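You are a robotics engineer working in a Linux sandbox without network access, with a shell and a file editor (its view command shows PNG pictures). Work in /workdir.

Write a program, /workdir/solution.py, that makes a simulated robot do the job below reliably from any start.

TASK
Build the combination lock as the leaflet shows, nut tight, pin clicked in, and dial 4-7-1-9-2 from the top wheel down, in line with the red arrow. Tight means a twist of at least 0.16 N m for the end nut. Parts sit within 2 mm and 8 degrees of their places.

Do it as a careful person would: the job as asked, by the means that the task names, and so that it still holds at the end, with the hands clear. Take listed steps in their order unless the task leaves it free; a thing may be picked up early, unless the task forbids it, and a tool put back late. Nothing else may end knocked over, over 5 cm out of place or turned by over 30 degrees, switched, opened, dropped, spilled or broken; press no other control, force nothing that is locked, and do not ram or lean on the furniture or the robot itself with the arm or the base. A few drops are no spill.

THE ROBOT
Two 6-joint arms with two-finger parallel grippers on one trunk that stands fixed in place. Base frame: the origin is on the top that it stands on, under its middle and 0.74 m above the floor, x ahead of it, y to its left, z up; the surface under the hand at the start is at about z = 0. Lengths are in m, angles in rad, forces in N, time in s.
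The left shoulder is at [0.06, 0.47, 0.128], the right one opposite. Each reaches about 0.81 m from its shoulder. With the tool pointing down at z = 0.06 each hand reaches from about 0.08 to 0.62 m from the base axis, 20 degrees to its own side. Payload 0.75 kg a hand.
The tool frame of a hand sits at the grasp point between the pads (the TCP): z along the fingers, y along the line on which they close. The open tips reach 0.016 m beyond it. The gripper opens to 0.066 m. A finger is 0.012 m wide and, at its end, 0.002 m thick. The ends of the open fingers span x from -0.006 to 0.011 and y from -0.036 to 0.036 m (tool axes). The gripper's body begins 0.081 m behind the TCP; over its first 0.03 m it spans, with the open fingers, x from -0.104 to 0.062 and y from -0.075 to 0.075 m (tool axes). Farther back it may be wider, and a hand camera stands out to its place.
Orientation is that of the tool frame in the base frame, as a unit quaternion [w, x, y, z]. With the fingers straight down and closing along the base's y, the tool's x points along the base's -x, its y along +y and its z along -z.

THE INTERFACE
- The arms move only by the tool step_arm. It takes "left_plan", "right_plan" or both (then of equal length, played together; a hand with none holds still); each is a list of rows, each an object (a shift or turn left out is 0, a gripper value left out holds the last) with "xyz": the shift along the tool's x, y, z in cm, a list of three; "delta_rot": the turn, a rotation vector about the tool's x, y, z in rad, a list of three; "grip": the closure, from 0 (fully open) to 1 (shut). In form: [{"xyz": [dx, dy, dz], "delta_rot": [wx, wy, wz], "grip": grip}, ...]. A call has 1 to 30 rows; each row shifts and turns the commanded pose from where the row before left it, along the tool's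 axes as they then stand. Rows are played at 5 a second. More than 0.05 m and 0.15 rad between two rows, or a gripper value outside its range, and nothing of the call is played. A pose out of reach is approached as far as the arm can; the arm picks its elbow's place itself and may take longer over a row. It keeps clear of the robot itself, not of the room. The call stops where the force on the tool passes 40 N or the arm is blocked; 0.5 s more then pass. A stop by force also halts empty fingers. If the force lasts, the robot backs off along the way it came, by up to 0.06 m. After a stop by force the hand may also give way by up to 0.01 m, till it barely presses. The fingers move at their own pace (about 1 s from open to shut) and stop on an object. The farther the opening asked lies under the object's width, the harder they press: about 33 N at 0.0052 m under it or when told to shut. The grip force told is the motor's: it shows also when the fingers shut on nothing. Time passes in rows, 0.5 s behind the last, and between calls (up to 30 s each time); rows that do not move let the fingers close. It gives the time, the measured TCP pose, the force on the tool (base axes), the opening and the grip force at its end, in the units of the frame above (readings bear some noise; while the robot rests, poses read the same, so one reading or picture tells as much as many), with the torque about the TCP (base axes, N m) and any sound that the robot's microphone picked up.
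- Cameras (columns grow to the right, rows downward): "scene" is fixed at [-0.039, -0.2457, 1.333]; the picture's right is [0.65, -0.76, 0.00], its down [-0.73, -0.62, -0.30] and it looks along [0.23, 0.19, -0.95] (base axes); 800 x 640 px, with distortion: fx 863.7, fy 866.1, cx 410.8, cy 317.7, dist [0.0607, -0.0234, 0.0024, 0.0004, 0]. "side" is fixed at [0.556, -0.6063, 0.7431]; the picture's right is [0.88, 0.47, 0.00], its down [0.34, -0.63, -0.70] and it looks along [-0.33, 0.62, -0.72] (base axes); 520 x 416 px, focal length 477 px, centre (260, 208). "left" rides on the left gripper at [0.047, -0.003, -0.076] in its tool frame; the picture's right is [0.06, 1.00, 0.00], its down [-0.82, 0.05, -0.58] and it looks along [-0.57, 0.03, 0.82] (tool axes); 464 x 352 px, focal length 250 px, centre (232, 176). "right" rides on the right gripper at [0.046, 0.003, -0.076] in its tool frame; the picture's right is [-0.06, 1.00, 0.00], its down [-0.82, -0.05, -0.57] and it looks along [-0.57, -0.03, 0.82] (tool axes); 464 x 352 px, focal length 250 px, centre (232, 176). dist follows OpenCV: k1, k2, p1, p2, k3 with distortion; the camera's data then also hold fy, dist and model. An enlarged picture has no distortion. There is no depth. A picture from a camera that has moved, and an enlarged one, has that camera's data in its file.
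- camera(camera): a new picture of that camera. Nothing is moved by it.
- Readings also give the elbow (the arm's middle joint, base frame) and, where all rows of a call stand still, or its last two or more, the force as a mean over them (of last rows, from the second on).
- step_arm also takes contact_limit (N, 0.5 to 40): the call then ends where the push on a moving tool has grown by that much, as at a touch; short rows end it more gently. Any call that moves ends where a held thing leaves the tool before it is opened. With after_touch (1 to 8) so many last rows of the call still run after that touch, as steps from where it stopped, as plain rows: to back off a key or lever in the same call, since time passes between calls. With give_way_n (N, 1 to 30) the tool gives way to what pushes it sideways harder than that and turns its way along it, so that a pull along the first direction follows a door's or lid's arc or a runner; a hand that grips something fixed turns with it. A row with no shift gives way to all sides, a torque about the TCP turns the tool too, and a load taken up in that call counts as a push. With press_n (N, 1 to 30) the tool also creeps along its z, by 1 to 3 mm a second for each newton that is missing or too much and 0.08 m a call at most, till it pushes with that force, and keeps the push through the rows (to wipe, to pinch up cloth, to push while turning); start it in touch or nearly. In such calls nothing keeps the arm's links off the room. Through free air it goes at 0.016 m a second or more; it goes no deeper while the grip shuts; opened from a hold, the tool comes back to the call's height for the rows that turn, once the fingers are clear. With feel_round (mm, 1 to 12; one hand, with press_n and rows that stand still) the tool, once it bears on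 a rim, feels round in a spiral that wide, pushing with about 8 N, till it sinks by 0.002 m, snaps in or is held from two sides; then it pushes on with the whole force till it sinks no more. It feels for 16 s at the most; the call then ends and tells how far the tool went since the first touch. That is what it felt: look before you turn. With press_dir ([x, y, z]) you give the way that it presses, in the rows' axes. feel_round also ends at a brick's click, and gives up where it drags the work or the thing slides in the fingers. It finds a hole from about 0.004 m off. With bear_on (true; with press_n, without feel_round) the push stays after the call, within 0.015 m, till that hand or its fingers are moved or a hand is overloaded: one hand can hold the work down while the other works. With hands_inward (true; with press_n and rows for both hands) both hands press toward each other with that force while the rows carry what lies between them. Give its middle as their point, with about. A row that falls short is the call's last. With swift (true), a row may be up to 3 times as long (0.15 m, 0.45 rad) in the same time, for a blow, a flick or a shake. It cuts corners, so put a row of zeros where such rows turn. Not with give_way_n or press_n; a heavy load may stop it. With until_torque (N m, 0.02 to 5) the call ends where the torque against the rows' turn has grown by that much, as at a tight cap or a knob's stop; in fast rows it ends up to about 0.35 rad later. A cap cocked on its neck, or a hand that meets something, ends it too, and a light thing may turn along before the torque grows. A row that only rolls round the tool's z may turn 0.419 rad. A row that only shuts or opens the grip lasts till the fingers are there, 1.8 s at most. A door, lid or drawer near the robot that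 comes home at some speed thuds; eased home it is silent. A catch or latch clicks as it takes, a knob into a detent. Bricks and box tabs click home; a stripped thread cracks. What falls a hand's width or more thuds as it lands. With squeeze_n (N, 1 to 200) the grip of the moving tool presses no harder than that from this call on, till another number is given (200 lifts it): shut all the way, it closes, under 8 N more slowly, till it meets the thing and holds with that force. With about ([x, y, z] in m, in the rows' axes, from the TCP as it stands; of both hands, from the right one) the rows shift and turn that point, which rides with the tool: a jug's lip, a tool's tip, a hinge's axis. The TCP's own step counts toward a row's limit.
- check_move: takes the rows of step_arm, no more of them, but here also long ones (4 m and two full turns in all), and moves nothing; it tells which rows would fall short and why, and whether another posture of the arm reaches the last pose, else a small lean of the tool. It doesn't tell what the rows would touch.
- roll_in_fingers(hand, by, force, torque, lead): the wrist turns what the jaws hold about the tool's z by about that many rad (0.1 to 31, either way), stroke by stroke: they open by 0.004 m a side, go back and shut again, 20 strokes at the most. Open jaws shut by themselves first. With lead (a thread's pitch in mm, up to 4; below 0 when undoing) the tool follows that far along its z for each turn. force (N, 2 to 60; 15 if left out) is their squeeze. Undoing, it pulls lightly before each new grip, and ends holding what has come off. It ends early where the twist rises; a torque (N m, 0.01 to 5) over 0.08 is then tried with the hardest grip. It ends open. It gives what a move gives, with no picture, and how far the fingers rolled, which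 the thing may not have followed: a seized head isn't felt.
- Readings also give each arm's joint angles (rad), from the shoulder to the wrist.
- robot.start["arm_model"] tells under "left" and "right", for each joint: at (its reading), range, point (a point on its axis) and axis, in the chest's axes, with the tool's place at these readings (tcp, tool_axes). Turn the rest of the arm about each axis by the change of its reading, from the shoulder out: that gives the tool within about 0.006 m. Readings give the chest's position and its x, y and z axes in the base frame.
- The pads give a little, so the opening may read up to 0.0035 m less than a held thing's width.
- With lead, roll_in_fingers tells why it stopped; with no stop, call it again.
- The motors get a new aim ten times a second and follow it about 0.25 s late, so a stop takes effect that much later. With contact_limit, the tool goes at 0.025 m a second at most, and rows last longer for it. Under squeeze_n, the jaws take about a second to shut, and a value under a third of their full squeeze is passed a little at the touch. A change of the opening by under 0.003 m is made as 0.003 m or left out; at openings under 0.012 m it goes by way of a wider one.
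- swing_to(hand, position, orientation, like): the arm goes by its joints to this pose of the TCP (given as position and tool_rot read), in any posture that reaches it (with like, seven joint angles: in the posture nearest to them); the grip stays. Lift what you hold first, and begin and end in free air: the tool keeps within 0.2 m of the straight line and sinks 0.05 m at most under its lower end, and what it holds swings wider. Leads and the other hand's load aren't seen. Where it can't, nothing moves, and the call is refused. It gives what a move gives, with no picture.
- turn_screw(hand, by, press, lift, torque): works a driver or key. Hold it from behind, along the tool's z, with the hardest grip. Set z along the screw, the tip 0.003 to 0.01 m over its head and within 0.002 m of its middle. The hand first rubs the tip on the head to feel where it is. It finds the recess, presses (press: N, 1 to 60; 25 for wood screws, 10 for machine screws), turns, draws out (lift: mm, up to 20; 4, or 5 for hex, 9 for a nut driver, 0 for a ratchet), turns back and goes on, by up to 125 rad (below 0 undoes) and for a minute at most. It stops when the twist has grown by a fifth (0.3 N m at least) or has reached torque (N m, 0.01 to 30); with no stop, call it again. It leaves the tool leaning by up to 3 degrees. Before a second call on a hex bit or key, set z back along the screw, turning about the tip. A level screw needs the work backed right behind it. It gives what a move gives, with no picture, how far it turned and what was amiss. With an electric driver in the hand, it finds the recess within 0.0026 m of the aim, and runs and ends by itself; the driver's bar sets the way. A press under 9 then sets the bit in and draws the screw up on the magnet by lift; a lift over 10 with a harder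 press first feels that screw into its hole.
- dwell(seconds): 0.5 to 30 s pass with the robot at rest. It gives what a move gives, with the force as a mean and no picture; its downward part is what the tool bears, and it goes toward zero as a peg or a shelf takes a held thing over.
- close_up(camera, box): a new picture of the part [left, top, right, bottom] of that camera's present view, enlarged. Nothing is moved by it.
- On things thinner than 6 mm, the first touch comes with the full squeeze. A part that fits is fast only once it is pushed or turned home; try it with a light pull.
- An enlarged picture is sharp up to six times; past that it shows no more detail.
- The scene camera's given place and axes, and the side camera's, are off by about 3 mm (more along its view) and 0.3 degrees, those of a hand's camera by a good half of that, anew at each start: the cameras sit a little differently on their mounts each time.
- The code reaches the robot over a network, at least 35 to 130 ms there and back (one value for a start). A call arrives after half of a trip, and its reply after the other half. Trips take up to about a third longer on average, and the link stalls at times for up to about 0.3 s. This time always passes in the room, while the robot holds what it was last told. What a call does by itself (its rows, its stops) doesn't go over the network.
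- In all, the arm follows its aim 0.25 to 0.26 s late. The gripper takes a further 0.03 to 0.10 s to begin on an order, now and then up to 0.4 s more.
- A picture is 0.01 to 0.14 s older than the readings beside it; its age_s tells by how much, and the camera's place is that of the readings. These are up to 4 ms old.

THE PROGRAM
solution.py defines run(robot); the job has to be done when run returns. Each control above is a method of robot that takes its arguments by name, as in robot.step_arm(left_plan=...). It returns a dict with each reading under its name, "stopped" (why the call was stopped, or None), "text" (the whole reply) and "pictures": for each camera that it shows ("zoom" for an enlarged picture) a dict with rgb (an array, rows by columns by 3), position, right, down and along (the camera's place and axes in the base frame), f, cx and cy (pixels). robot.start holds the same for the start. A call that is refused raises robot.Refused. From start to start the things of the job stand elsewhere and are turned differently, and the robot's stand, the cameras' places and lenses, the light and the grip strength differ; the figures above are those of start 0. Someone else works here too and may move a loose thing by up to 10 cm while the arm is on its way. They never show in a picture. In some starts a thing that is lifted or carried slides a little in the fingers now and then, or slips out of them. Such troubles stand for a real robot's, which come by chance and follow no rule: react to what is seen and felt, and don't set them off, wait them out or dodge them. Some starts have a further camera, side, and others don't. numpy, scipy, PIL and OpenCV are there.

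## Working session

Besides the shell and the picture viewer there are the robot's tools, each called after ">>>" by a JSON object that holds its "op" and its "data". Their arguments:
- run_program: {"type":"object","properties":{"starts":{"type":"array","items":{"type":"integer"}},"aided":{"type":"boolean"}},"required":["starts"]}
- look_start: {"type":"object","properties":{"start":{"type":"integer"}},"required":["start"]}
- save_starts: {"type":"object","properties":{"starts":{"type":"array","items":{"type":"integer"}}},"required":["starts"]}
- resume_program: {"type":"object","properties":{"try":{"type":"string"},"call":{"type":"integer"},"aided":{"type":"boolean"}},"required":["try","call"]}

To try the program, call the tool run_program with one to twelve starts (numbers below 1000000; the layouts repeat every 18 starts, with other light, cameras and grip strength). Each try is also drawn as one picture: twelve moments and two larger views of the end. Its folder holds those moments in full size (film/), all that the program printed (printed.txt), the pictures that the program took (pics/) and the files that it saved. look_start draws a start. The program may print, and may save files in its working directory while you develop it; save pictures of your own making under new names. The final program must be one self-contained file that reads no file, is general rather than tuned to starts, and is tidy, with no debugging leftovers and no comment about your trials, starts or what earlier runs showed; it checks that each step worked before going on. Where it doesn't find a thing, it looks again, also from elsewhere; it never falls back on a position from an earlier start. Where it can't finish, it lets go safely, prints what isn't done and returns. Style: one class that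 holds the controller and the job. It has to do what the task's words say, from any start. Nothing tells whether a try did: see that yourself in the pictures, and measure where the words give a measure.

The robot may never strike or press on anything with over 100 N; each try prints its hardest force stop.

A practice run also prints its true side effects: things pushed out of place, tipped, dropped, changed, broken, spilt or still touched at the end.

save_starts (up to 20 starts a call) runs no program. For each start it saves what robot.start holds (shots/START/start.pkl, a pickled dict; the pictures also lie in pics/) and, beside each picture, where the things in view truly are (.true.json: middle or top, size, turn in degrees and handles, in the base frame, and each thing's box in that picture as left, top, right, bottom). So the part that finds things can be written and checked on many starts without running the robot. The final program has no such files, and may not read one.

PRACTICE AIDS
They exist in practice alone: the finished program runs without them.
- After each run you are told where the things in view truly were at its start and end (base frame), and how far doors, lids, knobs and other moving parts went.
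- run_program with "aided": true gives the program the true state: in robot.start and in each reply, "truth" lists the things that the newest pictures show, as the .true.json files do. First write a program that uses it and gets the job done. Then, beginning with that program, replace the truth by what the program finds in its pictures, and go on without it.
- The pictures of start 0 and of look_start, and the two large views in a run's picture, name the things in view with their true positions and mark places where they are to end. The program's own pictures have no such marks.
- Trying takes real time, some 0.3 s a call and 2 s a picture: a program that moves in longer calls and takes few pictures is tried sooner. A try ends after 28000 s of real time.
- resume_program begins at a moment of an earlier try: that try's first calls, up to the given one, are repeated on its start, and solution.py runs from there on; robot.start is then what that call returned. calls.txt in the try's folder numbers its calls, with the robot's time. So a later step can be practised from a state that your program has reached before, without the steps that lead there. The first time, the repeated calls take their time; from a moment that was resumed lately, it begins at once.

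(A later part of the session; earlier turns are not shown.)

View /workdir/start0/pics/000_scene.png

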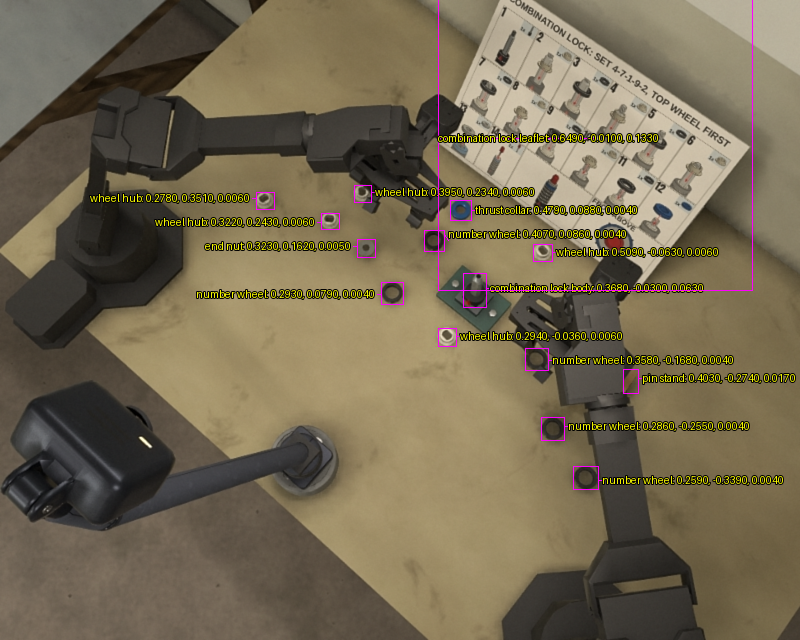

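```bash
cd /workdir && cat x_common.py x1.py x2.py xs.py; cat dev_common.py t8_base.py
```

```text
def yaws(job, arm):
    job.look(arm, carry(arm.lock, [0, 0, 0.06]), 0.09)
    near = [t for t in sorted(NOW.truth, key=lambda t: t["centre"][2]) if np.linalg.norm(np.array(t["centre"][:2]) - job.lock[:2, 3]) < 0.03]
    return (np.array([t["yaw"] for t in near if t["name"] == "number wheel"]), [(t["yaw"], t["tilt"]) for t in near if t["name"] == "wheel hub"][:2], [t["tilt"] for t in near if t["name"] == "number wheel"][:2])
def trial(job, arm, name, tips, angle, step, pre=None, profile=False, **options):
    job.straddle(arm)
    ok = job.surround(arm, -angle / 2, tips - 1, tips + 1)
    before = yaws(job, arm)[0]
    job.grip(arm, 0); p0, t0 = job.tool(arm), job.twist(arm)
    if pre: pre(job, arm)
    prof = []
    if profile:
        for _ in range(int(abs(angle) / step)):
            job.roll(arm, np.sign(angle) * step * 0.999, **options); prof.append("%.0f" % (100 * arm.torque))
    else: job.roll(arm, angle, step, **options)
    T, gap, drift, turned = arm.torque, arm.gap, (job.tool(arm)[:3, 3] - p0[:3, 3]) * 1e3, np.degrees(job.twist(arm) - t0)
    mid = yaws(job, arm)
    job.grip(arm, WIDE)
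    after = yaws(job, arm)[0]
    log("XP %-9s ok %d z %.1f hand %.0f wheels %s from %s T %.2f gap %.1f drift %s hubs %s tilt %s %s" % (name, ok, p0[2, 3] * 1e3 - TIP, turned, -wrap(after - before, 360).round() if len(after) == len(before) else after, before, T, gap, drift.round(1), mid[1], mid[2], " ".join(prof)))
def shove(x, y, z):
    def pre(job, arm):
        job.play(arm, [nudge(arm.aim, np.r_[x * MM, y * MM, z * MM, 0, 0, 0])])
    return pre
def relax(job, arm):
    job.play(arm, [forward(arm.chain, arm.joints + arm.sag)[0]])
def run(robot):
    job = LockBuilder(Spy(robot))
    try:
        job.survey()
        for arm in job.arms: job.sight_fingers(arm)
        while job.count < 4:
            job.add_part(); job.count += 1
        arm = job.arm_for_lock(); save_state(job)
        for tips in (56.5, 45.5, 50):
            trial(job, arm, "profile", tips, 0.9, 0.04, profile=True)
            trial(job, arm, "slow", tips, -2.0, 0.08)
            trial(job, arm, "fast", tips, 2.0, 0.4)
            trial(job, arm, "relax", tips, -2.0, 0.15, relax)
            trial(job, arm, "shove", tips, 2.0, 0.15, shove(0, 5, 0))
            trial(job, arm, "down", tips, -2.0, 0.15, shove(0, 0, -5))
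    except Exception: log(traceback.format_exc()); print(traceback.format_exc())
    log("real time", time.time() - NOW.t0)
def trial2(job, arm, name, way, tips=57, pad=0.0, tilt=(0, 0), squeeze=None, up=0.0, push=None, mode=None, angle=1.15):
    job.straddle(arm)
    ok = job.surround(arm, -way * angle / 2, tips - 1, tips + 1, pad)
    if any(tilt):
        goal = job.tool(arm) @ FINGERTIPS @ pose(axes=turn([tilt[0], tilt[1], 0])) @ invert(FINGERTIPS)
        for _ in range(3): job.steer(arm, goal)
    before = yaws(job, arm)[0]
    if squeeze: job.play(arm, [arm.aim], 0, squeeze_n=squeeze); job.play(arm, [arm.aim] * 4)
    else: job.grip(arm, 0)
    p0 = job.tool(arm)
    for _ in range(6 if up else 0):
        if (job.tool(arm)[2, 3] - p0[2, 3]) * np.sign(up) > abs(up) * MM - 0.2 * MM: break
        job.play(arm, [lift(arm.aim, np.sign(up) * max(1.5, abs(up) / 2) * MM)])
    if push: job.play(arm, [arm.aim @ pose([push[0] * MM, push[1] * MM, 0])])
    p1, t0 = job.tool(arm), job.twist(arm)
    n = 12
    base = [arm.aim @ upright([0, 0, 0], way * angle * (k + 1) / n) for k in range(n)]
    if mode == "dz": job.play(arm, [lift(f, 0.006 * (-1) ** (k // 1) * (k < n - 1)) for k, f in enumerate(base)])
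    elif mode == "dxy": job.play(arm, [f @ pose([0.007 * np.cos(k * np.pi / 2) * (k < n - 1), 0.007 * np.sin(k * np.pi / 2) * (k < n - 1), 0]) for k, f in enumerate(base)])
    elif mode == "wiggle": job.play(arm, [f @ upright([0, 0, 0], -way * 0.3 * j) for f in base for j in (1, 0)])
    elif mode == "swift": job.play(arm, [arm.aim @ upright([0, 0, 0], way * angle)], swift=True)
    elif mode == "give": job.play(arm, base, give_way_n=1)
    else: job.roll(arm, way * angle, 0.1, until_torque=0.2)
    T, gap, drift, turned = arm.torque, arm.gap, (job.tool(arm)[:3, 3] - p1[:3, 3]) * 1e3, np.degrees(job.twist(arm) - t0)
    mid = yaws(job, arm)
    if up > 1: job.lower(arm, lift(job.tool(arm), p0[2, 3] - job.tool(arm)[2, 3]))
    job.play(arm, [arm.aim], WIDE, **({"squeeze_n": 200} if squeeze else {}))
    after = yaws(job, arm)[0]
    log("XP %-9s ok %d z %.1f hand %.0f wheels %s from %s T %.2f gap %.1f moved %s drift %s hubs %s tilt %s" % (name, ok, p0[2, 3] * 1e3 - TIP, turned, -wrap(after - before, 360).round() if len(after) == len(before) else after, before, T, gap, ((p1[:3, 3] - p0[:3, 3]) * 1e3).round(1), drift.round(1), mid[1], mid[2]))
TRIALS = [("base", {}), ("up.4", dict(up=0.4)), ("up1.5", dict(up=1.5)), ("up4", dict(up=4)), ("top", dict(tips=61.5)), ("pad4", dict(pad=4)), ("pad2", dict(pad=2.2)),
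          ("sq15", dict(squeeze=15)), ("x+", dict(push=(8, 0))), ("x-", dict(push=(-8, 0))), ("y+", dict(push=(0, 8))), ("tiltx", dict(tilt=(0.04, 0))), ("tiltx-", dict(tilt=(-0.04, 0))),
          ("dz", dict(mode="dz")), ("dxy", dict(mode="dxy")), ("wiggle", dict(mode="wiggle")), ("swift", dict(mode="swift")), ("give", dict(mode="give")), ("two", dict(tips=52.5)), ("down", dict(up=-1.0))]
def run(robot):
    job = LockBuilder(Spy(robot))
    try:
        job.survey()
        for arm in job.arms: job.sight_fingers(arm)
        while job.count < 4:
            job.add_part(); job.count += 1
        arm = job.arm_for_lock(); save_state(job)
        for name, options in TRIALS:
            for way in (1, -1):
                try: trial2(job, arm, name, way, **options)
                except robot.Refused as e: log("XP refused", name, e); job.grip(arm, WIDE)
    except Exception: log(traceback.format_exc()); print(traceback.format_exc())
    log("real time", time.time() - NOW.t0)
import re,sys,glob,collections
rows=collections.OrderedDict()
for f in sorted(glob.glob(f'runs/{sys.argv[1]}_start*/log.txt')):
    for l in open(f):
        if ' XP ' not in l: continue
        m=re.search(r'XP (\S+) +ok (\d) z (\S+) hand (\S+) wheels \[(.*?)\] from \[(.*?)\] T (\S+) gap (\S+) moved \[(.*?)\]',l)
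        if not m: print(l[:200]); continue
        w=[float(x) for x in m[5].split()]; mv=[float(x) for x in m[9].split()]
        rows.setdefault(m[1],[]).append('%4d/%4d%s'%(w[int(sys.argv[2])],float(m[4]),'*' if abs(w[int(sys.argv[2])])>0.75*abs(float(m[4])) and abs(float(m[4]))>55 else ' ')+('(%.1f)'%mv[2] if m[1].startswith(('up','down')) else ''))
for k,v in rows.items(): print('%-7s'%k,' '.join(v))


# ================================================================ development only
import pickle, time, sys, os, traceback
np.set_printoptions(precision=2, suppress=True, linewidth=220)
LOG = open("log.txt", "w")
U6 = np.array([1e3] * 3 + [57.3] * 3)
DEPTH = [0]
NOW = Record(t=0, calls=0, truth=[], t0=time.time(), n=0, reply=None)
def log(*a):
    print("%6.1f c%03d" % (NOW.t, NOW.calls), " " * DEPTH[0], *a, file=LOG, flush=True)
class Spy:
    def __init__(s, robot):
        s.robot = robot; s.start = robot.start; s.Refused = robot.Refused
        NOW.truth = robot.start.get("truth", [])
    def __getattr__(s, name):
        f = getattr(s.robot, name)
        def call(**kw):
            r = f(**kw); NOW.calls += 1; NOW.t = r.get("time", NOW.t)
            if r.get("truth"): NOW.truth = r["truth"]
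            if name not in ("close_up", "camera", "check_move"):
                NOW.reply = r
                odd = {k: v for k, v in r.items() if v is not None and not any(k.startswith(p) for p in ("left_", "right_", "chest", "time", "text", "pictures", "truth", "stops so far")) and "joints allow" not in k}
                if odd: log("   !!", name, odd)
            if name == "check_move" and "every row" not in r["text"]: log("   check_move:", r["text"][:200])
            return r
        return call
def draw(view, items, scale=1.5):
    im = (255 * (view.rgb[..., ::-1] / 255.) ** 0.65).astype(np.uint8); im = cv2.resize(im, None, fx=scale, fy=scale, interpolation=cv2.INTER_CUBIC)
    m = cv2.resize(view.free, im.shape[1::-1], interpolation=0); im[(m == 0) & (cv2.dilate(m, np.ones((3, 3))) > 0)] = (255, 128, 0)
    for k, (shape, frame) in enumerate(items):
        for p in outline(view, shape, frame)[1]:
            cv2.circle(im, tuple(np.round(np.clip(((p + .5) * scale - .5) * 16, -1e6, 1e6)).astype(int).tolist()), 16, [(0, 0, 255), (0, 255, 0), (255, 0, 255)][k % 3], -1, cv2.LINE_AA, 4)
    return im
_fit = fit_shape
FITS = []; KEEP = False; NOW.kind = None
def fit_shape(views, shape, start, *a, **k):
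    f = _fit(views, shape, start, *a, **k)
    FITS.append((views[0], shape, f)); del FITS[:-8]
    return f
def snap(tag):
    if not FITS: return
    v, s, f = FITS[-1]; NOW.n += 1
    cv2.imwrite("d%03d_c%03d_%s.jpg" % (NOW.n, NOW.calls, tag), draw(v, [(s, f.frame)]))
    if KEEP: pickle.dump((v.rgb, v.frame, v.focal, v.centre, np.packbits(v.free), f.frame, getattr(v, "tool", None), getattr(s, "tag", None), NOW.kind), open("d%03d_%s.pkl" % (NOW.n, tag), "wb"))
    return "sup " + " ".join("%.2f/%d" % (x[2].support, x[2].count) for x in FITS if x[0] is v) + " d%03d" % NOW.n
def short(x):
    if isinstance(x, np.ndarray) and x.shape == (4, 4): return "[%.1f %.1f %.1f]" % tuple(x[:3, 3] * 1e3)
    if isinstance(x, Record): return getattr(x, "name", None) or getattr(x, "kind", None) or ("cost %.2f" % x.cost if hasattr(x, "cost") else "rec")
    if isinstance(x, (float, np.floating)): return "%.4f" % x
    return str(x)[:60]
def trace(name, after=None, quiet=False):
    f = getattr(LockBuilder, name, None)
    if f is None: return
    def g(self, *a, **k):
        if not quiet: log(name, *[short(x) for x in a], *["%s=%s" % (n, short(x)) for n, x in k.items()])
        DEPTH[0] += 1; NOW.kind = self.count
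        try: r = f(self, *a, **k)
        finally: DEPTH[0] -= 1
        extra = after(self, r, *a, **k) if after else ""
        if quiet or r is not None or extra: log(name, "->", short(r), extra)
        return r
    setattr(LockBuilder, name, g)
def _steer(self, r, arm, goal, *a, **k):
    t = self.tool(arm); m = self.miss(arm, goal)
    return "z %.1f miss %s sag %s F %s gap %.1f" % (t[2, 3] * 1e3, (m * U6).round(1), (arm.sag * 1e3).round().astype(int), arm.force, arm.gap)
trace("steer", _steer, True); trace("travel", _steer, True)
trace("grip", lambda s, r, arm, o: "gap %.1f z %.1f" % (arm.gap, s.tool(arm)[2, 3] * 1e3), True)
def _res(s, arm): return "res %s" % (s.explain(arm, arm.sightings[-1])[0] * U6).round(2) if arm.sightings else ""
trace("sight_lock", lambda s, r, arm, v, *a, **k: "%s %s %s" % (snap("lock"), _res(s, arm), "" if r is None else "local %s" % (offset(r, arm.lock) * U6).round(2)), True)
trace("sight_part", lambda s, r, arm, p: "%s %s %s yaw %.1f" % (snap("part"), _res(s, arm), short(p.frame), np.degrees(yaw_of(p.frame))), True)
trace("sight_fingers", lambda s, r, arm: "%s %s" % (snap("fingers"), arm.errors[12:] * 1e3), True)
trace("sight_held", lambda s, r, arm, *a: "%s held %s gap %.1f" % (snap("held"), (offset(arm.held.frame @ pose(axes=DOWN), np.eye(4))[:3] * 1e3).round(2), arm.gap) + " axis %s yaw %.1f" % (np.degrees(arm.held.frame[:2, 2]).round(1), np.degrees(np.arctan2(arm.held.frame[1, 0], arm.held.frame[0, 0]))), True)
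trace("best_grasp", lambda s, r, *a: "" if r is None else "%s %s lean %.2f" % (r.arm.name, short(r.part.frame), np.arccos(-r.tool[2, 2])), True); trace("free_spot", None, True)
for _n in ("pick", "thread_on", "learn_lock", "lower", "settle", "let_go", "pass_rim", "fetch", "lay_down", "park"): trace(_n)
KINDS = {"wheel hub": "hub", "number wheel": "wheel", "thrust collar": "collar", "end nut": "nut", "locking pin": "pin"}
def truth_survey(job):
    things = {(t["name"], tuple(t["centre"])): t for t in job.robot.start["truth"] if "combination" in t["name"]}
    for cam in ("scene", "side"):
        try: r = job.robot.camera(camera=cam)
        except Exception: continue
        for t in r["truth"]: things[t["name"], tuple(t["centre"])] = t
    job.loose = []; pickle.dump(list(things.values()), open("truth%03d.pkl" % NOW.calls, "wb"))
    for t in things.values():
        c, yaw = np.array(t["centre"]), np.radians(t["yaw"] + 90)
        if t["name"] == "combination lock body" and job.lock is None: job.lock = upright([c[0] + 0.0017, c[1], 0], yaw)
    for t in things.values():
        c, yaw = np.array(t["centre"]), np.radians(t["yaw"] + 90)
        if t["name"] == "pin stand": job.stand = upright([c[0], c[1], 0], yaw)
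        elif "leaflet" in t["name"]: job.leaflet = upright([c[0], c[1], 0], yaw) @ pose([-0.0965, 0, 0])
        elif t["name"] in KINDS and np.linalg.norm(c[:2] - job.lock[:2, 3]) > 0.01:
            job.loose.append(Record(kind=KINDS[t["name"]], frame=upright([c[0], c[1], t["foot_top_z"][0]], yaw), surveyed=True))
def near_lock(job):
    for t in NOW.truth:
        if np.linalg.norm(np.array(t["centre"][:2]) - job.lock[:2, 3]) < 0.04:
            log("   TRUE", t["name"], t["centre"], t["yaw"], t["tilt"], t["foot_top_z"])

def save_state(job):
    state = {k: v for k, v in job.__dict__.items() if k != "robot"}
    pickle.dump(state, open("state_%02d_c%d.pkl" % (job.count, NOW.calls), "wb")); log("STATE saved", job.count, NOW.calls)
def load_state(robot, path):
    job = LockBuilder.__new__(LockBuilder); job.__dict__.update(pickle.load(open(path, "rb"))); job.robot = Spy(robot)
    NOW.calls = int(path.split("_c")[-1][:-4])
    return job
def save_tiles(job):
    for name in ("scene", "side"):
        if name in job.robot.start["pictures"]:
            h, w = np.asarray(job.robot.start["pictures"][name]["rgb"]).shape[:2]
            tiles = [job.robot.camera(camera=name)["pictures"][name]]
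            for i in range(4 if name == "scene" else 0):
                for j in range(4):
                    tiles.append(job.robot.close_up(camera=name, box=[round(i * w * 2 / 9), round(j * h * 2 / 9), round(i * w * 2 / 9 + w / 3), round(j * h * 2 / 9 + h / 3)])["pictures"]["zoom"])
            pickle.dump((tiles, [(a.chain, a.joints) for a in job.arms]), open("tiles_%s.pkl" % name, "wb"))
def show(job, arm, tag, z=.105, extent=.04):
    v = job.look(arm, carry(arm.lock, [0, 0, z]), extent); NOW.n += 1
    cv2.imwrite("d%03d_c%03d_%s.jpg" % (NOW.n, NOW.calls, tag), draw(v, [(lock_shape(job.count), arm.lock)])); tops()
    pickle.dump((v.rgb, v.frame, v.focal, v.centre, np.packbits(v.free), arm.lock, v.tool, None, job.count), open("d%03d_%s.pkl" % (NOW.n, tag), "wb"))
    pickle.dump(NOW.truth, open("d%03d_%s.truth" % (NOW.n, tag), "wb"))
    return v
def tops():
    log("   TRUE", *["%s %s %s %s;" % (t["name"][-4:], t["centre"], t["yaw"], t["tilt"]) for t in NOW.truth if t["name"] in ("end nut", "combination lock body", "locking pin")])
LEADS = []
_play = LockBuilder.play
def play(self, arm, frames, *a, **k):
    ok = _play(self, arm, frames, *a, **k)
    if ok:
        q = inverse(arm.chain, arm.aim @ invert(invert(forward(arm.chain, arm.joints)[0]) @ arm.read), arm.joints)
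        if q is not None: LEADS.append(np.r_[arm.joints, q - arm.joints, forward(arm.chain, arm.joints)[1].T @ np.r_[arm.force, NOW.reply[arm.name + "_wrist_torque"]]])
        if len(LEADS) % 10 == 0: np.save("leads.npy", LEADS)
    return ok
LockBuilder.play = play
def _true(job):
    return " ".join("%s@%.0f/%s" % (t["name"].split()[-1], t["foot_top_z"][0] * 1e3, t["yaw"]) for t in sorted(NOW.truth, key=lambda t: t["centre"][2])
                    if t["name"] in KINDS and np.linalg.norm(np.array(t["centre"][:2]) - job.lock[:2, 3]) < 0.03)
def _dial(job, r, arm):
    yaws = [t["yaw"] for t in sorted(NOW.truth, key=lambda t: t["centre"][2]) if t["name"] == "number wheel"]
    return "%s true %s %s %s" % (np.degrees(r).round(), [wrap(270 - 36 * c - y, 360) for c, y in zip(CODE, yaws)], snap("dial"), [t["yaw"] for t in NOW.truth if t["name"] in ("end nut", "combination lock body")])
def _stock(job, r):
    for k, t in enumerate(NOW.tiles[-1:]): cv2.imwrite("survey_c%03d.jpg" % NOW.calls, t.rgb[..., ::-1])
    return "lock %s leaflet %s %s" % (short(job.lock), short(job.leaflet), " ".join("%s%s" % (p.kind, short(p.frame)) for p in job.loose))
NOW.tiles = []
def _tiles(job, r, camera, n):
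    NOW.tiles = [r[0]]
    if NOW.calls > 60: pickle.dump([(v.rgb, v.frame, v.focal, v.centre, v.dist) for v in [r[0]] + r[1]], open("tiles_c%03d_%s.pkl" % (NOW.calls, camera), "wb"))
    return camera
trace("tiles", _tiles, True)
trace("roll", lambda s, r, arm, a, *x, **k: "%.2f twist %.3f torque %.3f F %s gap %.1f %s" % (a, s.twist(arm), arm.torque, arm.force, arm.gap, short(s.tool(arm))), True)
trace("sight_mounted", lambda s, r, arm: "%s TRUE %s" % (snap("seat"), _true(s)))
trace("read_dial", _dial); trace("survey", _stock); trace("roll_room", None, True)
trace("add_part", lambda s, r: (save_state(s), "DONE %d %s real %.0f" % (s.count, STACK[s.count], time.time() - NOW.t0))[1])
for _n in ("mount", "enter", "retake", "run_nut", "tighten", "screw_on", "push_in", "turn_wheel", "empty_hands", "surround", "dial", "press_home", "hover"): trace(_n)
```

```bash
cd /workdir && ls runs | tail -30; python3 xs.py 024 | head -150
```

```text
020_start29
020_start30
020_start31
020_start33
020_start35
021_start0
021_start10
021_start13
021_start3
021_start5
021_start7
022_start37
022_start38
022_start40
022_start42
022_start44
022_start45
022_start47
022_start48
022_start50
022_start51
022_start52
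022_start53
023_start37
023_start44
023_start51
024_start37
024_start44
024_start48
024_start53Traceback (most recent call last):
  File "/workdir/xs.py", line 9, in <module>
    rows.setdefault(m[1],[]).append('%4d/%4d%s'%(w[int(sys.argv[2])],float(m[4]),'*' if abs(w[int(sys.argv[2])])>0.75*abs(float(m[4])) and abs(float(m[4]))>55 else ' ')+('(%.1f)'%mv[2] if m[1].startswith(('up','down')) else ''))
                                                       ~~~~~~~~^^^
IndexError: list index out of range
```

```bash
cd /workdir && python3 xs.py 024 1; grep -h XP runs/023_start44/log.txt | cut -c1-260; grep -h XP runs/024_start48/log.txt | cut -c14-200 | head -40
```

```text
 528.2 c594  XP refused swift row 1 steps farther than a row can; nothing moved

 540.6 c610  XP refused swift row 1 steps farther than a row can; nothing moved

 565.6 c584  XP refused swift row 1 steps farther than a row can; nothing moved

 569.6 c588  XP refused swift row 1 steps farther than a row can; nothing moved

 480.2 c550  XP refused swift row 1 steps farther than a row can; nothing moved

 484.3 c555  XP refused swift row 1 steps farther than a row can; nothing moved

 572.3 c617  XP refused swift row 1 steps farther than a row can; nothing moved

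 576.4 c621  XP refused swift row 1 steps farther than a row can; nothing moved

base      20/  34    -1/ -25    12/  42     1/ -17    12/  21     0/ -22    -3/  23     4/ -20 
up.4      -8/  20 (0.9)  -66/ -66*(1.0)    0/  23 (1.0)    3/ -16 (0.5)   65/  65*(1.2)  -65/ -65*(0.3)   66/  66*(1.1)  -67/ -66*(0.4)
up1.5      5/  31 (1.0)  -65/ -66*(1.9)   -3/  22 (1.4)    1/ -18 (2.1)   66/  66*(0.8)  -66/ -65*(2.1)    2/  26 (1.4)    1/ -19 (1.6)
up4       65/  65*(3.3)  -57/ -65*(5.6)   63/  65*(2.7)    5/ -18 (5.3)   67/  65*(5.7)  -65/ -65*(4.1)  -13/  25 (5.6)  -66/ -66*(2.0)
top       -1/  66   -18/ -50    -1/  33     1/ -27    52/  65*  -17/ -47     2/  66    -1/ -65 
pad4      21/  48   -21/ -46     0/  19     3/ -23    67/  66*  -12/ -33    12/  27     4/ -21 
pad2      -3/  23    -1/ -17    23/  43     3/ -33    25/  59     3/ -19    -1/  23     6/ -17 
sq15      -1/  65     1/ -65    -8/  65   -16/ -65    -3/  65     6/ -24     4/  65    -6/ -65 
x+        -2/  15     0/ -22    18/  36     1/ -18    21/  44     3/ -20    20/  36     0/ -13 
x-        -3/  24     8/ -28    -4/  26    14/ -63    -2/  33    -2/ -54     3/  63     7/ -24 
y+        -3/  64     7/ -14    71/  66*  -63/ -65*    3/  31    -2/ -17     5/  54   -38/ -60 
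tiltx     22/  45     0/ -22    62/  65*  -67/ -65*    1/  19     5/ -22    -4/  15     1/ -17 
tiltx-    -1/  30    -2/ -21    65/  66*  -66/ -66*   -2/  15     3/ -25    -4/  18   -15/ -36 
dz        -1/  65     4/ -65    65/  66*  -65/ -65*   -5/  65    -5/ -65    64/  65*  -65/ -66*
dxy       -5/  65   -65/ -66*   64/  65*  -65/ -66*   62/  66*   -7/ -64    65/  66*  -65/ -65*
wiggle     7/  65     6/ -65    66/  65*  -66/ -65*    5/  64     4/ -65    66/  65*  -64/ -65*
give      -2/  65    29/ -65    66/  65*  -65/ -65*  -16/  65    11/ -64    57/  65*  -65/ -65*
two        9/  22     5/ -30    45/  65   -65/ -65*   63/  65*  -66/ -66*   65/  65*  -65/ -65*
down       0/  25 (-0.1)   -1/ -20 (-0.2)    5/  25 (-0.3)  -60/ -65*(-0.1)    1/  25 (-0.1)  -60/ -65*(-0.3)    1/  20 (0.1)  -23/ -20 (-0.0)
 214.1 c230  XP profile   ok 1 z 55.1 hand 49 wheels [-2.  2.] from [   4. -115.] T 0.46 gap 32.8 drift [-0.5 -0.1 -0.2] hubs [(-90.0, 0), (-108.0, 0)] tilt [0, 0] 8 14 12 19 13 15 13 14 15 14 17 21 21 24 37 43 40 42 33 41 45 46
 224.3 c238  XP slow      ok 1 z 57.8 hand -115 wheels [   1. -116.] from [   6. -117.] T -0.10 gap 32.8 drift [-1.2 -1.   0.6] hubs [(-88.0, 0), (-88.0, 0)] tilt [0, 1] 
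 232.1 c246  XP fast      ok 1 z 54.7 hand 113 wheels [ 3. 13.] from [ 5. -1.] T 0.11 gap 16.8 drift [-13.9   2.2   1.8] hubs [(-90.0, 5), (-102.0, 5)] tilt [5, 5] 
 246.7 c261  XP relax     ok 1 z 56.1 hand -106 wheels [  2. -28.] from [  2. -14.] T 0.08 gap 0.0 drift [ 10.3 -13.5   3. ] hubs [(-92.0, 7), (-86.0, 7)] tilt [7, 7] 
 261.6 c276  XP shove     ok 1 z 56.8 hand 112 wheels [-1. 33.] from [ 1. 16.] T -0.11 gap 0.0 drift [-15.5   6.9   1.5] hubs [(-90.0, 8), (-93.0, 8)] tilt [8, 8] 
 273.0 c287  XP down      ok 1 z 57.0 hand -106 wheels [  7. -26.] from [  2. -17.] T 0.13 gap 0.0 drift [  9.7 -14.    0.5] hubs [(-91.0, 7), (-87.0, 7)] tilt [7, 7] 
 300.3 c320  XP profile   ok 1 z 44.7 hand 49 wheels [ 9. -8.] from [-5.  9.] T 0.33 gap 32.8 drift [-0.   0.1  0.1] hubs [(-105.0, 0), (-95.0, 0)] tilt [0, 0] 11 11 15 12 15 14 18 20 14 28 29 29 37 37 38 43 36 38 31 39 29 33
 311.3 c328  XP slow      ok 1 z 45.0 hand -110 wheels [  2. -16.] from [-14.  17.] T 0.12 gap 0.0 drift [ 12.3 -17.9   1.7] hubs [(-86.0, 7), (-86.0, 7)] tilt [7, 7] 
 333.4 c347  XP fast      ok 1 z 44.2 hand 113 wheels [ 6. 64.] from [-16.  33.] T 0.16 gap 28.9 drift [-8.7  0.1 -0.3] hubs [(-101.0, 3), (-92.0, 4)] tilt [3, 4] 
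 349.1 c364  XP relax     ok 1 z 45.1 hand -114 wheels [ -2. -27.] from [-22. -31.] T -0.18 gap 30.0 drift [ 4.7 -6.7  0.2] hubs [(-79.0, 4), (-85.0, 4)] tilt [4, 6] 
 358.8 c373  XP shove     ok 1 z 45.3 hand 113 wheels [-0. 74.] from [-20.  -4.] T 0.13 gap 30.0 drift [-8.5  1.7  1.8] hubs [(-101.0, 5), (-91.0, 5)] tilt [5, 6] 
 372.8 c388  XP down      ok 1 z 46.4 hand -113 wheels [ -1. -48.] from [-20. -78.] T -0.09 gap 29.6 drift [ 3.9 -6.9 -1.3] hubs [(-78.0, 4), (-86.0, 4)] tilt [4, 7] 
 397.9 c419  XP profile   ok 1 z 49.9 hand 49 wheels [-4. 27.] from [-19. -30.] T 0.31 gap 32.8 drift [-0.3 -0.7 -0.1] hubs [(-104.0, 0), (-95.0, 0)] tilt [0, 0] 10 13 13 17 18 19 22 23 24 31 41 34 33 33 36 36 46 29 38 37 41 31
 409.8 c429  XP slow      ok 1 z 49.7 hand -114 wheels [-16. -75.] from [-15. -57.] T -0.19 gap 32.4 drift [ 2.  -4.7 -0.4] hubs [(-80.0, 1), (-81.0, 1)] tilt [1, 1] 
 418.0 c439  XP fast      ok 1 z 49.3 hand 114 wheels [ 11. 110.] from [ 1. 18.] T 0.27 gap 33.1 drift [ 0.6 -1.   0.3] hubs [(-104.0, 0), (-93.0, 0)] tilt [0, 0] 
 426.3 c447  XP relax     ok 1 z 49.4 hand -113 wheels [  5. -33.] from [-10. -92.] T 0.02 gap 0.0 drift [ 11.4 -16.5   0.1] hubs [(-86.0, 7), (-86.0, 7)] tilt [7, 7] 
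 434.9 c456  XP shove     ok 1 z 50.6 hand 114 wheels [109. 109.] from [-15. -59.] T 0.11 gap 33.1 drift [0.7 1.9 1.9] hubs [(-96.0, 3), (-94.0, 1)] tilt [1, 1] 
 446.1 c468  XP down      ok 1 z 50.4 hand -113 wheels [-68. -50.] from [-124. -168.] T -0.23 gap 33.1 drift [-1.3  2.  -0.7] hubs [(-82.0, 0), (-80.0, 1)] tilt [0, 1] 
XP base      ok 1 z 56.6 hand 21 wheels [ 3. 12.] from [ 106. -125.] T 0.07 gap 32.4 moved [0. 0. 0.] drift [-0.1 -0.3 -0. ] hubs [(84.0, 0), (-104.0, 0)] tilt [0, 0]
XP base      ok 1 z 56.9 hand -22 wheels [-3. -0.] from [ 103. -137.] T -0.10 gap 32.8 moved [0. 0. 0.] drift [-0.6  0.6  0.4] hubs [(90.0, 0), (-75.0, 1)] tilt [0, 1]
XP up.4      ok 1 z 57.4 hand 65 wheels [ 1. 65.] from [ 106. -137.] T 0.11 gap 32.8 moved [-0.4 -1.   1.2] drift [-0.1  0.7 -0. ] hubs [(88.0, 0), (-92.0, 0)] tilt [0, 1]
XP up.4      ok 1 z 58.0 hand -65 wheels [ -3. -65.] from [105. 158.] T -0.12 gap 32.8 moved [-0.2 -0.5  0.3] drift [ 0.3 -1.   1.3] hubs [(90.0, 1), (-86.0, 1)] tilt [2, 1]
XP up1.5     ok 1 z 57.2 hand 66 wheels [ 2. 66.] from [ 108. -137.] T 0.08 gap 32.8 moved [-0.4 -2.4  0.8] drift [ 0.3 -0.4  1.3] hubs [(88.0, 2), (-92.0, 2)] tilt [2, 2]
XP up1.5     ok 1 z 57.2 hand -65 wheels [ -0. -66.] from [106. 157.] T -0.09 gap 32.8 moved [-0.9 -2.4  2.1] drift [-0.2  2.   2.6] hubs [(88.0, 1), (-86.0, 1)] tilt [1, 1]
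XP up4       ok 1 z 56.0 hand 65 wheels [-0. 67.] from [ 106. -137.] T 0.12 gap 32.8 moved [-1.2 -2.8  5.7] drift [0.6 0.1 2.7] hubs [(88.0, 3), (-93.0, 3)] tilt [3, 1]
XP up4       ok 1 z 56.8 hand -65 wheels [ -0. -65.] from [106. 156.] T -0.11 gap 32.8 moved [-0.4 -1.9  4.1] drift [1.  1.5 1.4] hubs [(88.0, 1), (-86.0, 1)] tilt [1, 1]
XP top       ok 1 z 60.9 hand 65 wheels [ 2. 52.] from [ 106. -139.] T 0.11 gap 32.4 moved [0. 0. 0.] drift [ 0.1 -1.1  0. ] hubs [(86.0, 0), (-93.0, 0)] tilt [0, 1]
XP top       ok 1 z 60.9 hand -47 wheels [ -5. -17.] from [104. 169.] T -0.12 gap 32.8 moved [0. 0. 0.] drift [0.2 0.1 0. ] hubs [(93.0, 0), (-74.0, 0)] tilt [0, 0]
XP pad4      ok 1 z 57.6 hand 66 wheels [ 1. 67.] from [ 109. -174.] T 0.07 gap 32.8 moved [0. 0. 0.] drift [ 3.  -0.2  1.6] hubs [(91.0, 1), (-92.0, 1)] tilt [1, 1]
XP pad4      ok 1 z 56.3 hand -33 wheels [ -1. -12.] from [108. 119.] T -0.10 gap 32.8 moved [0. 0. 0.] drift [-1.2  1.2  0.1] hubs [(92.0, 0), (-76.0, 0)] tilt [0, 0]
XP pad2      ok 1 z 56.3 hand 59 wheels [ 5. 25.] from [109. 131.] T 0.15 gap 32.8 moved [0. 0. 0.] drift [ 3.  -0.9  0. ] hubs [(85.0, 0), (-106.0, 0)] tilt [0, 0]
XP pad2      ok 1 z 56.4 hand -19 wheels [-4.  3.] from [104. 106.] T -0.10 gap 32.8 moved [0. 0. 0.] drift [-0.7 -0.3 -0.3] hubs [(90.0, 0), (-75.0, 0)] tilt [0, 0]
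XP sq15      ok 1 z 56.1 hand 65 wheels [ 3. -3.] from [108. 103.] T 0.24 gap 33.2 moved [0. 0. 0.] drift [2.4 0.9 0.1] hubs [(86.0, 0), (-104.0, 0)] tilt [0, 0]
XP sq15      ok 1 z 56.1 hand -24 wheels [-1.  6.] from [105. 106.] T -0.09 gap 32.8 moved [0. 0. 0.] drift [-0.3 -1.3  0. ] hubs [(89.0, 0), (-76.0, 1)] tilt [0, 1]
XP x+        ok 1 z 56.0 hand 44 wheels [-0. 21.] from [106. 100.] T 0.12 gap 32.8 moved [-0.8 -3.4  1.2] drift [-1.1 -1.4 -0.3] hubs [(88.0, 3), (-103.0, 1)] tilt [3, 1]
XP x+        ok 1 z 57.9 hand -20 wheels [-1.  3.] from [106.  79.] T -0.08 gap 32.8 moved [-2.6 -0.8  1.3] drift [ 0.3 -0.7 -0.2] hubs [(90.0, 2), (-76.0, 2)] tilt [2, 2]
XP x-        ok 1 z 57.3 hand 33 wheels [ 1. -2.] from [107.  76.] T 0.14 gap 32.8 moved [0.3 2.4 1.1] drift [1.7 3.1 0.1] hubs [(87.0, 1), (-106.0, 1)] tilt [1, 1]
XP x-        ok 1 z 56.8 hand -54 wheels [-0. -2.] from [106.  78.] T -0.13 gap 32.8 moved [2.  2.2 1.4] drift [-0.3  4.   0.5] hubs [(90.0, 1), (-75.0, 2)] tilt [1, 2]
XP y+        ok 1 z 56.4 hand 31 wheels [-0.  3.] from [106.  80.] T 0.05 gap 32.8 moved [-1.  -0.4 -0.3] drift [-0.7 -2.5 -0.1] hubs [(87.0, 0), (-104.0, 0)] tilt [0, 0]
XP y+        ok 1 z 56.3 hand -17 wheels [-1. -2.] from [106.  77.] T -0.06 gap 32.4 moved [0.5 2.9 2.1] drift [ 0. -0.  0.] hubs [(90.0, 3), (-77.0, 1)] tilt [3, 1]
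XP tiltx     ok 1 z 54.7 hand 19 wheels [4. 1.] from [107.  79.] T 0.11 gap 32.8 moved [0. 0. 0.] drift [-0.2  0.4  0.2] hubs [(85.0, 0), (-105.0, 1)] tilt [0, 1]
XP tiltx     ok 1 z 55.6 hand -22 wheels [-2.  5.] from [103.  78.] T -0.13 gap 32.8 moved [0. 0. 0.] drift [-0.3  0.3  0.1] hubs [(88.0, 0), (-75.0, 1)] tilt [0, 1]
XP tiltx-    ok 1 z 56.9 hand 15 wheels [ 2. -2.] from [105.  73.] T 0.08 gap 32.8 moved [0. 0. 0.] drift [-0.7 -0.2  0.3] hubs [(85.0, 0), (-104.0, 1)] tilt [0, 1]
XP tiltx-    ok 1 z 58.9 hand -25 wheels [-4.  3.] from [103.  75.] T -0.16 gap 32.8 moved [0. 0. 0.] drift [ 0.4 -0.2  0. ] hubs [(90.0, 0), (-74.0, 1)] tilt [0, 1]
XP dz        ok 1 z 58.0 hand 65 wheels [ 4. -5.] from [107.  72.] T 0.39 gap 32.8 moved [0. 0. 0.] drift [ 0.3 -0.4  0. ] hubs [(85.0, 0), (-107.0, 0)] tilt [0, 0]
XP dz        ok 1 z 58.0 hand -65 wheels [-1. -5.] from [103.  77.] T -0.15 gap 22.4 moved [0. 0. 0.] drift [ 2.9 -9.9  1.2] hubs [(87.0, 6), (-84.0, 6)] tilt [6, 6]
XP dxy       ok 1 z 59.8 hand 66 wheels [-1. 62.] from [104.  82.] T 0.08 gap 32.4 moved [0. 0. 0.] drift [0.6 2.  2.2] hubs [(88.0, 2), (-93.0, 2)] tilt [2, 1]
XP dxy       ok 1 z 55.8 hand -64 wheels [-1. -7.] from [105.  20.] T -0.47 gap 32.4 moved [0. 0. 0.] drift [ 0.4 -4.3 -0.7] hubs [(89.0, 1), (-72.0, 1)] tilt [1, 1]
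XP wiggle    ok 1 z 56.3 hand 64 wheels [-4.  5.] from [106.  27.] T 0.48 gap 32.8 moved [0. 0. 0.] drift [-1.  -1.3 -0.2] hubs [(86.0, 0), (-109.0, 0)] tilt [0, 0]
XP wiggle    ok 1 z 56.2 hand -65 wheels [-1.  4.] from [110.  22.] T -0.00 gap 23.2 moved [0. 0. 0.] drift [  3.5 -10.7   0.9] hubs [(94.0, 6), (-83.0, 6)] tilt [6, 6]
XP refused swift row 1 steps farther than a row can; nothing moved
XP refused swift row 1 steps farther than a row can; nothing moved
XP give      ok 1 z 57.9 hand 65 wheels [ -0. -16.] from [111.  18.] T 0.27 gap 28.0 moved [0. 0. 0.] drift [-7.3 -2.1  0.7] hubs [(93.0, 4), (-103.0, 4)] tilt [4, 4]
XP give      ok 0 z 55.8 hand -64 wheels [ 7. 11.] from [111.  34.] T -0.53 gap 32.4 moved [0. 0. 0.] drift [ 0.7 -3.4 -0.3] hubs [(96.0, 1), (-70.0, 1)] tilt [1, 1]
XP two       ok 1 z 52.1 hand 65 wheels [-0. 63.] from [104.  23.] T 0.16 gap 32.4 moved [0. 0. 0.] drift [ 0.9 -0.4  0.5] hubs [(85.0, 0), (-96.0, 0)] tilt [0, 1]
XP two       ok 1 z 52.3 hand -66 wheels [ -8. -66.] from [104. -40.] T -0.10 gap 32.8 moved [0. 0. 0.] drift [0.  0.1 0.2] hubs [(96.0, 0), (-85.0, 0)] tilt [0, 0]
XP down      ok 0 z 58.2 hand 25 wheels [2. 1.] from [112.  26.] T 0.06 gap 32.8 moved [ 0.4  0.6 -0.1] drift [ 0.  -0.3 -0.3] hubs [(92.0, 0), (-104.0, 0)] tilt [0, 0]
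XP down      ok 1 z 57.8 hand -65 wheels [ -1. -60.] from [110.  25.] T -0.19 gap 32.8 moved [ 0.7  0.5 -0.3] drift [-1.   1.9 -0.8] hubs [(94.0, 3), (-83.0, 3)] tilt [3, 3]
```

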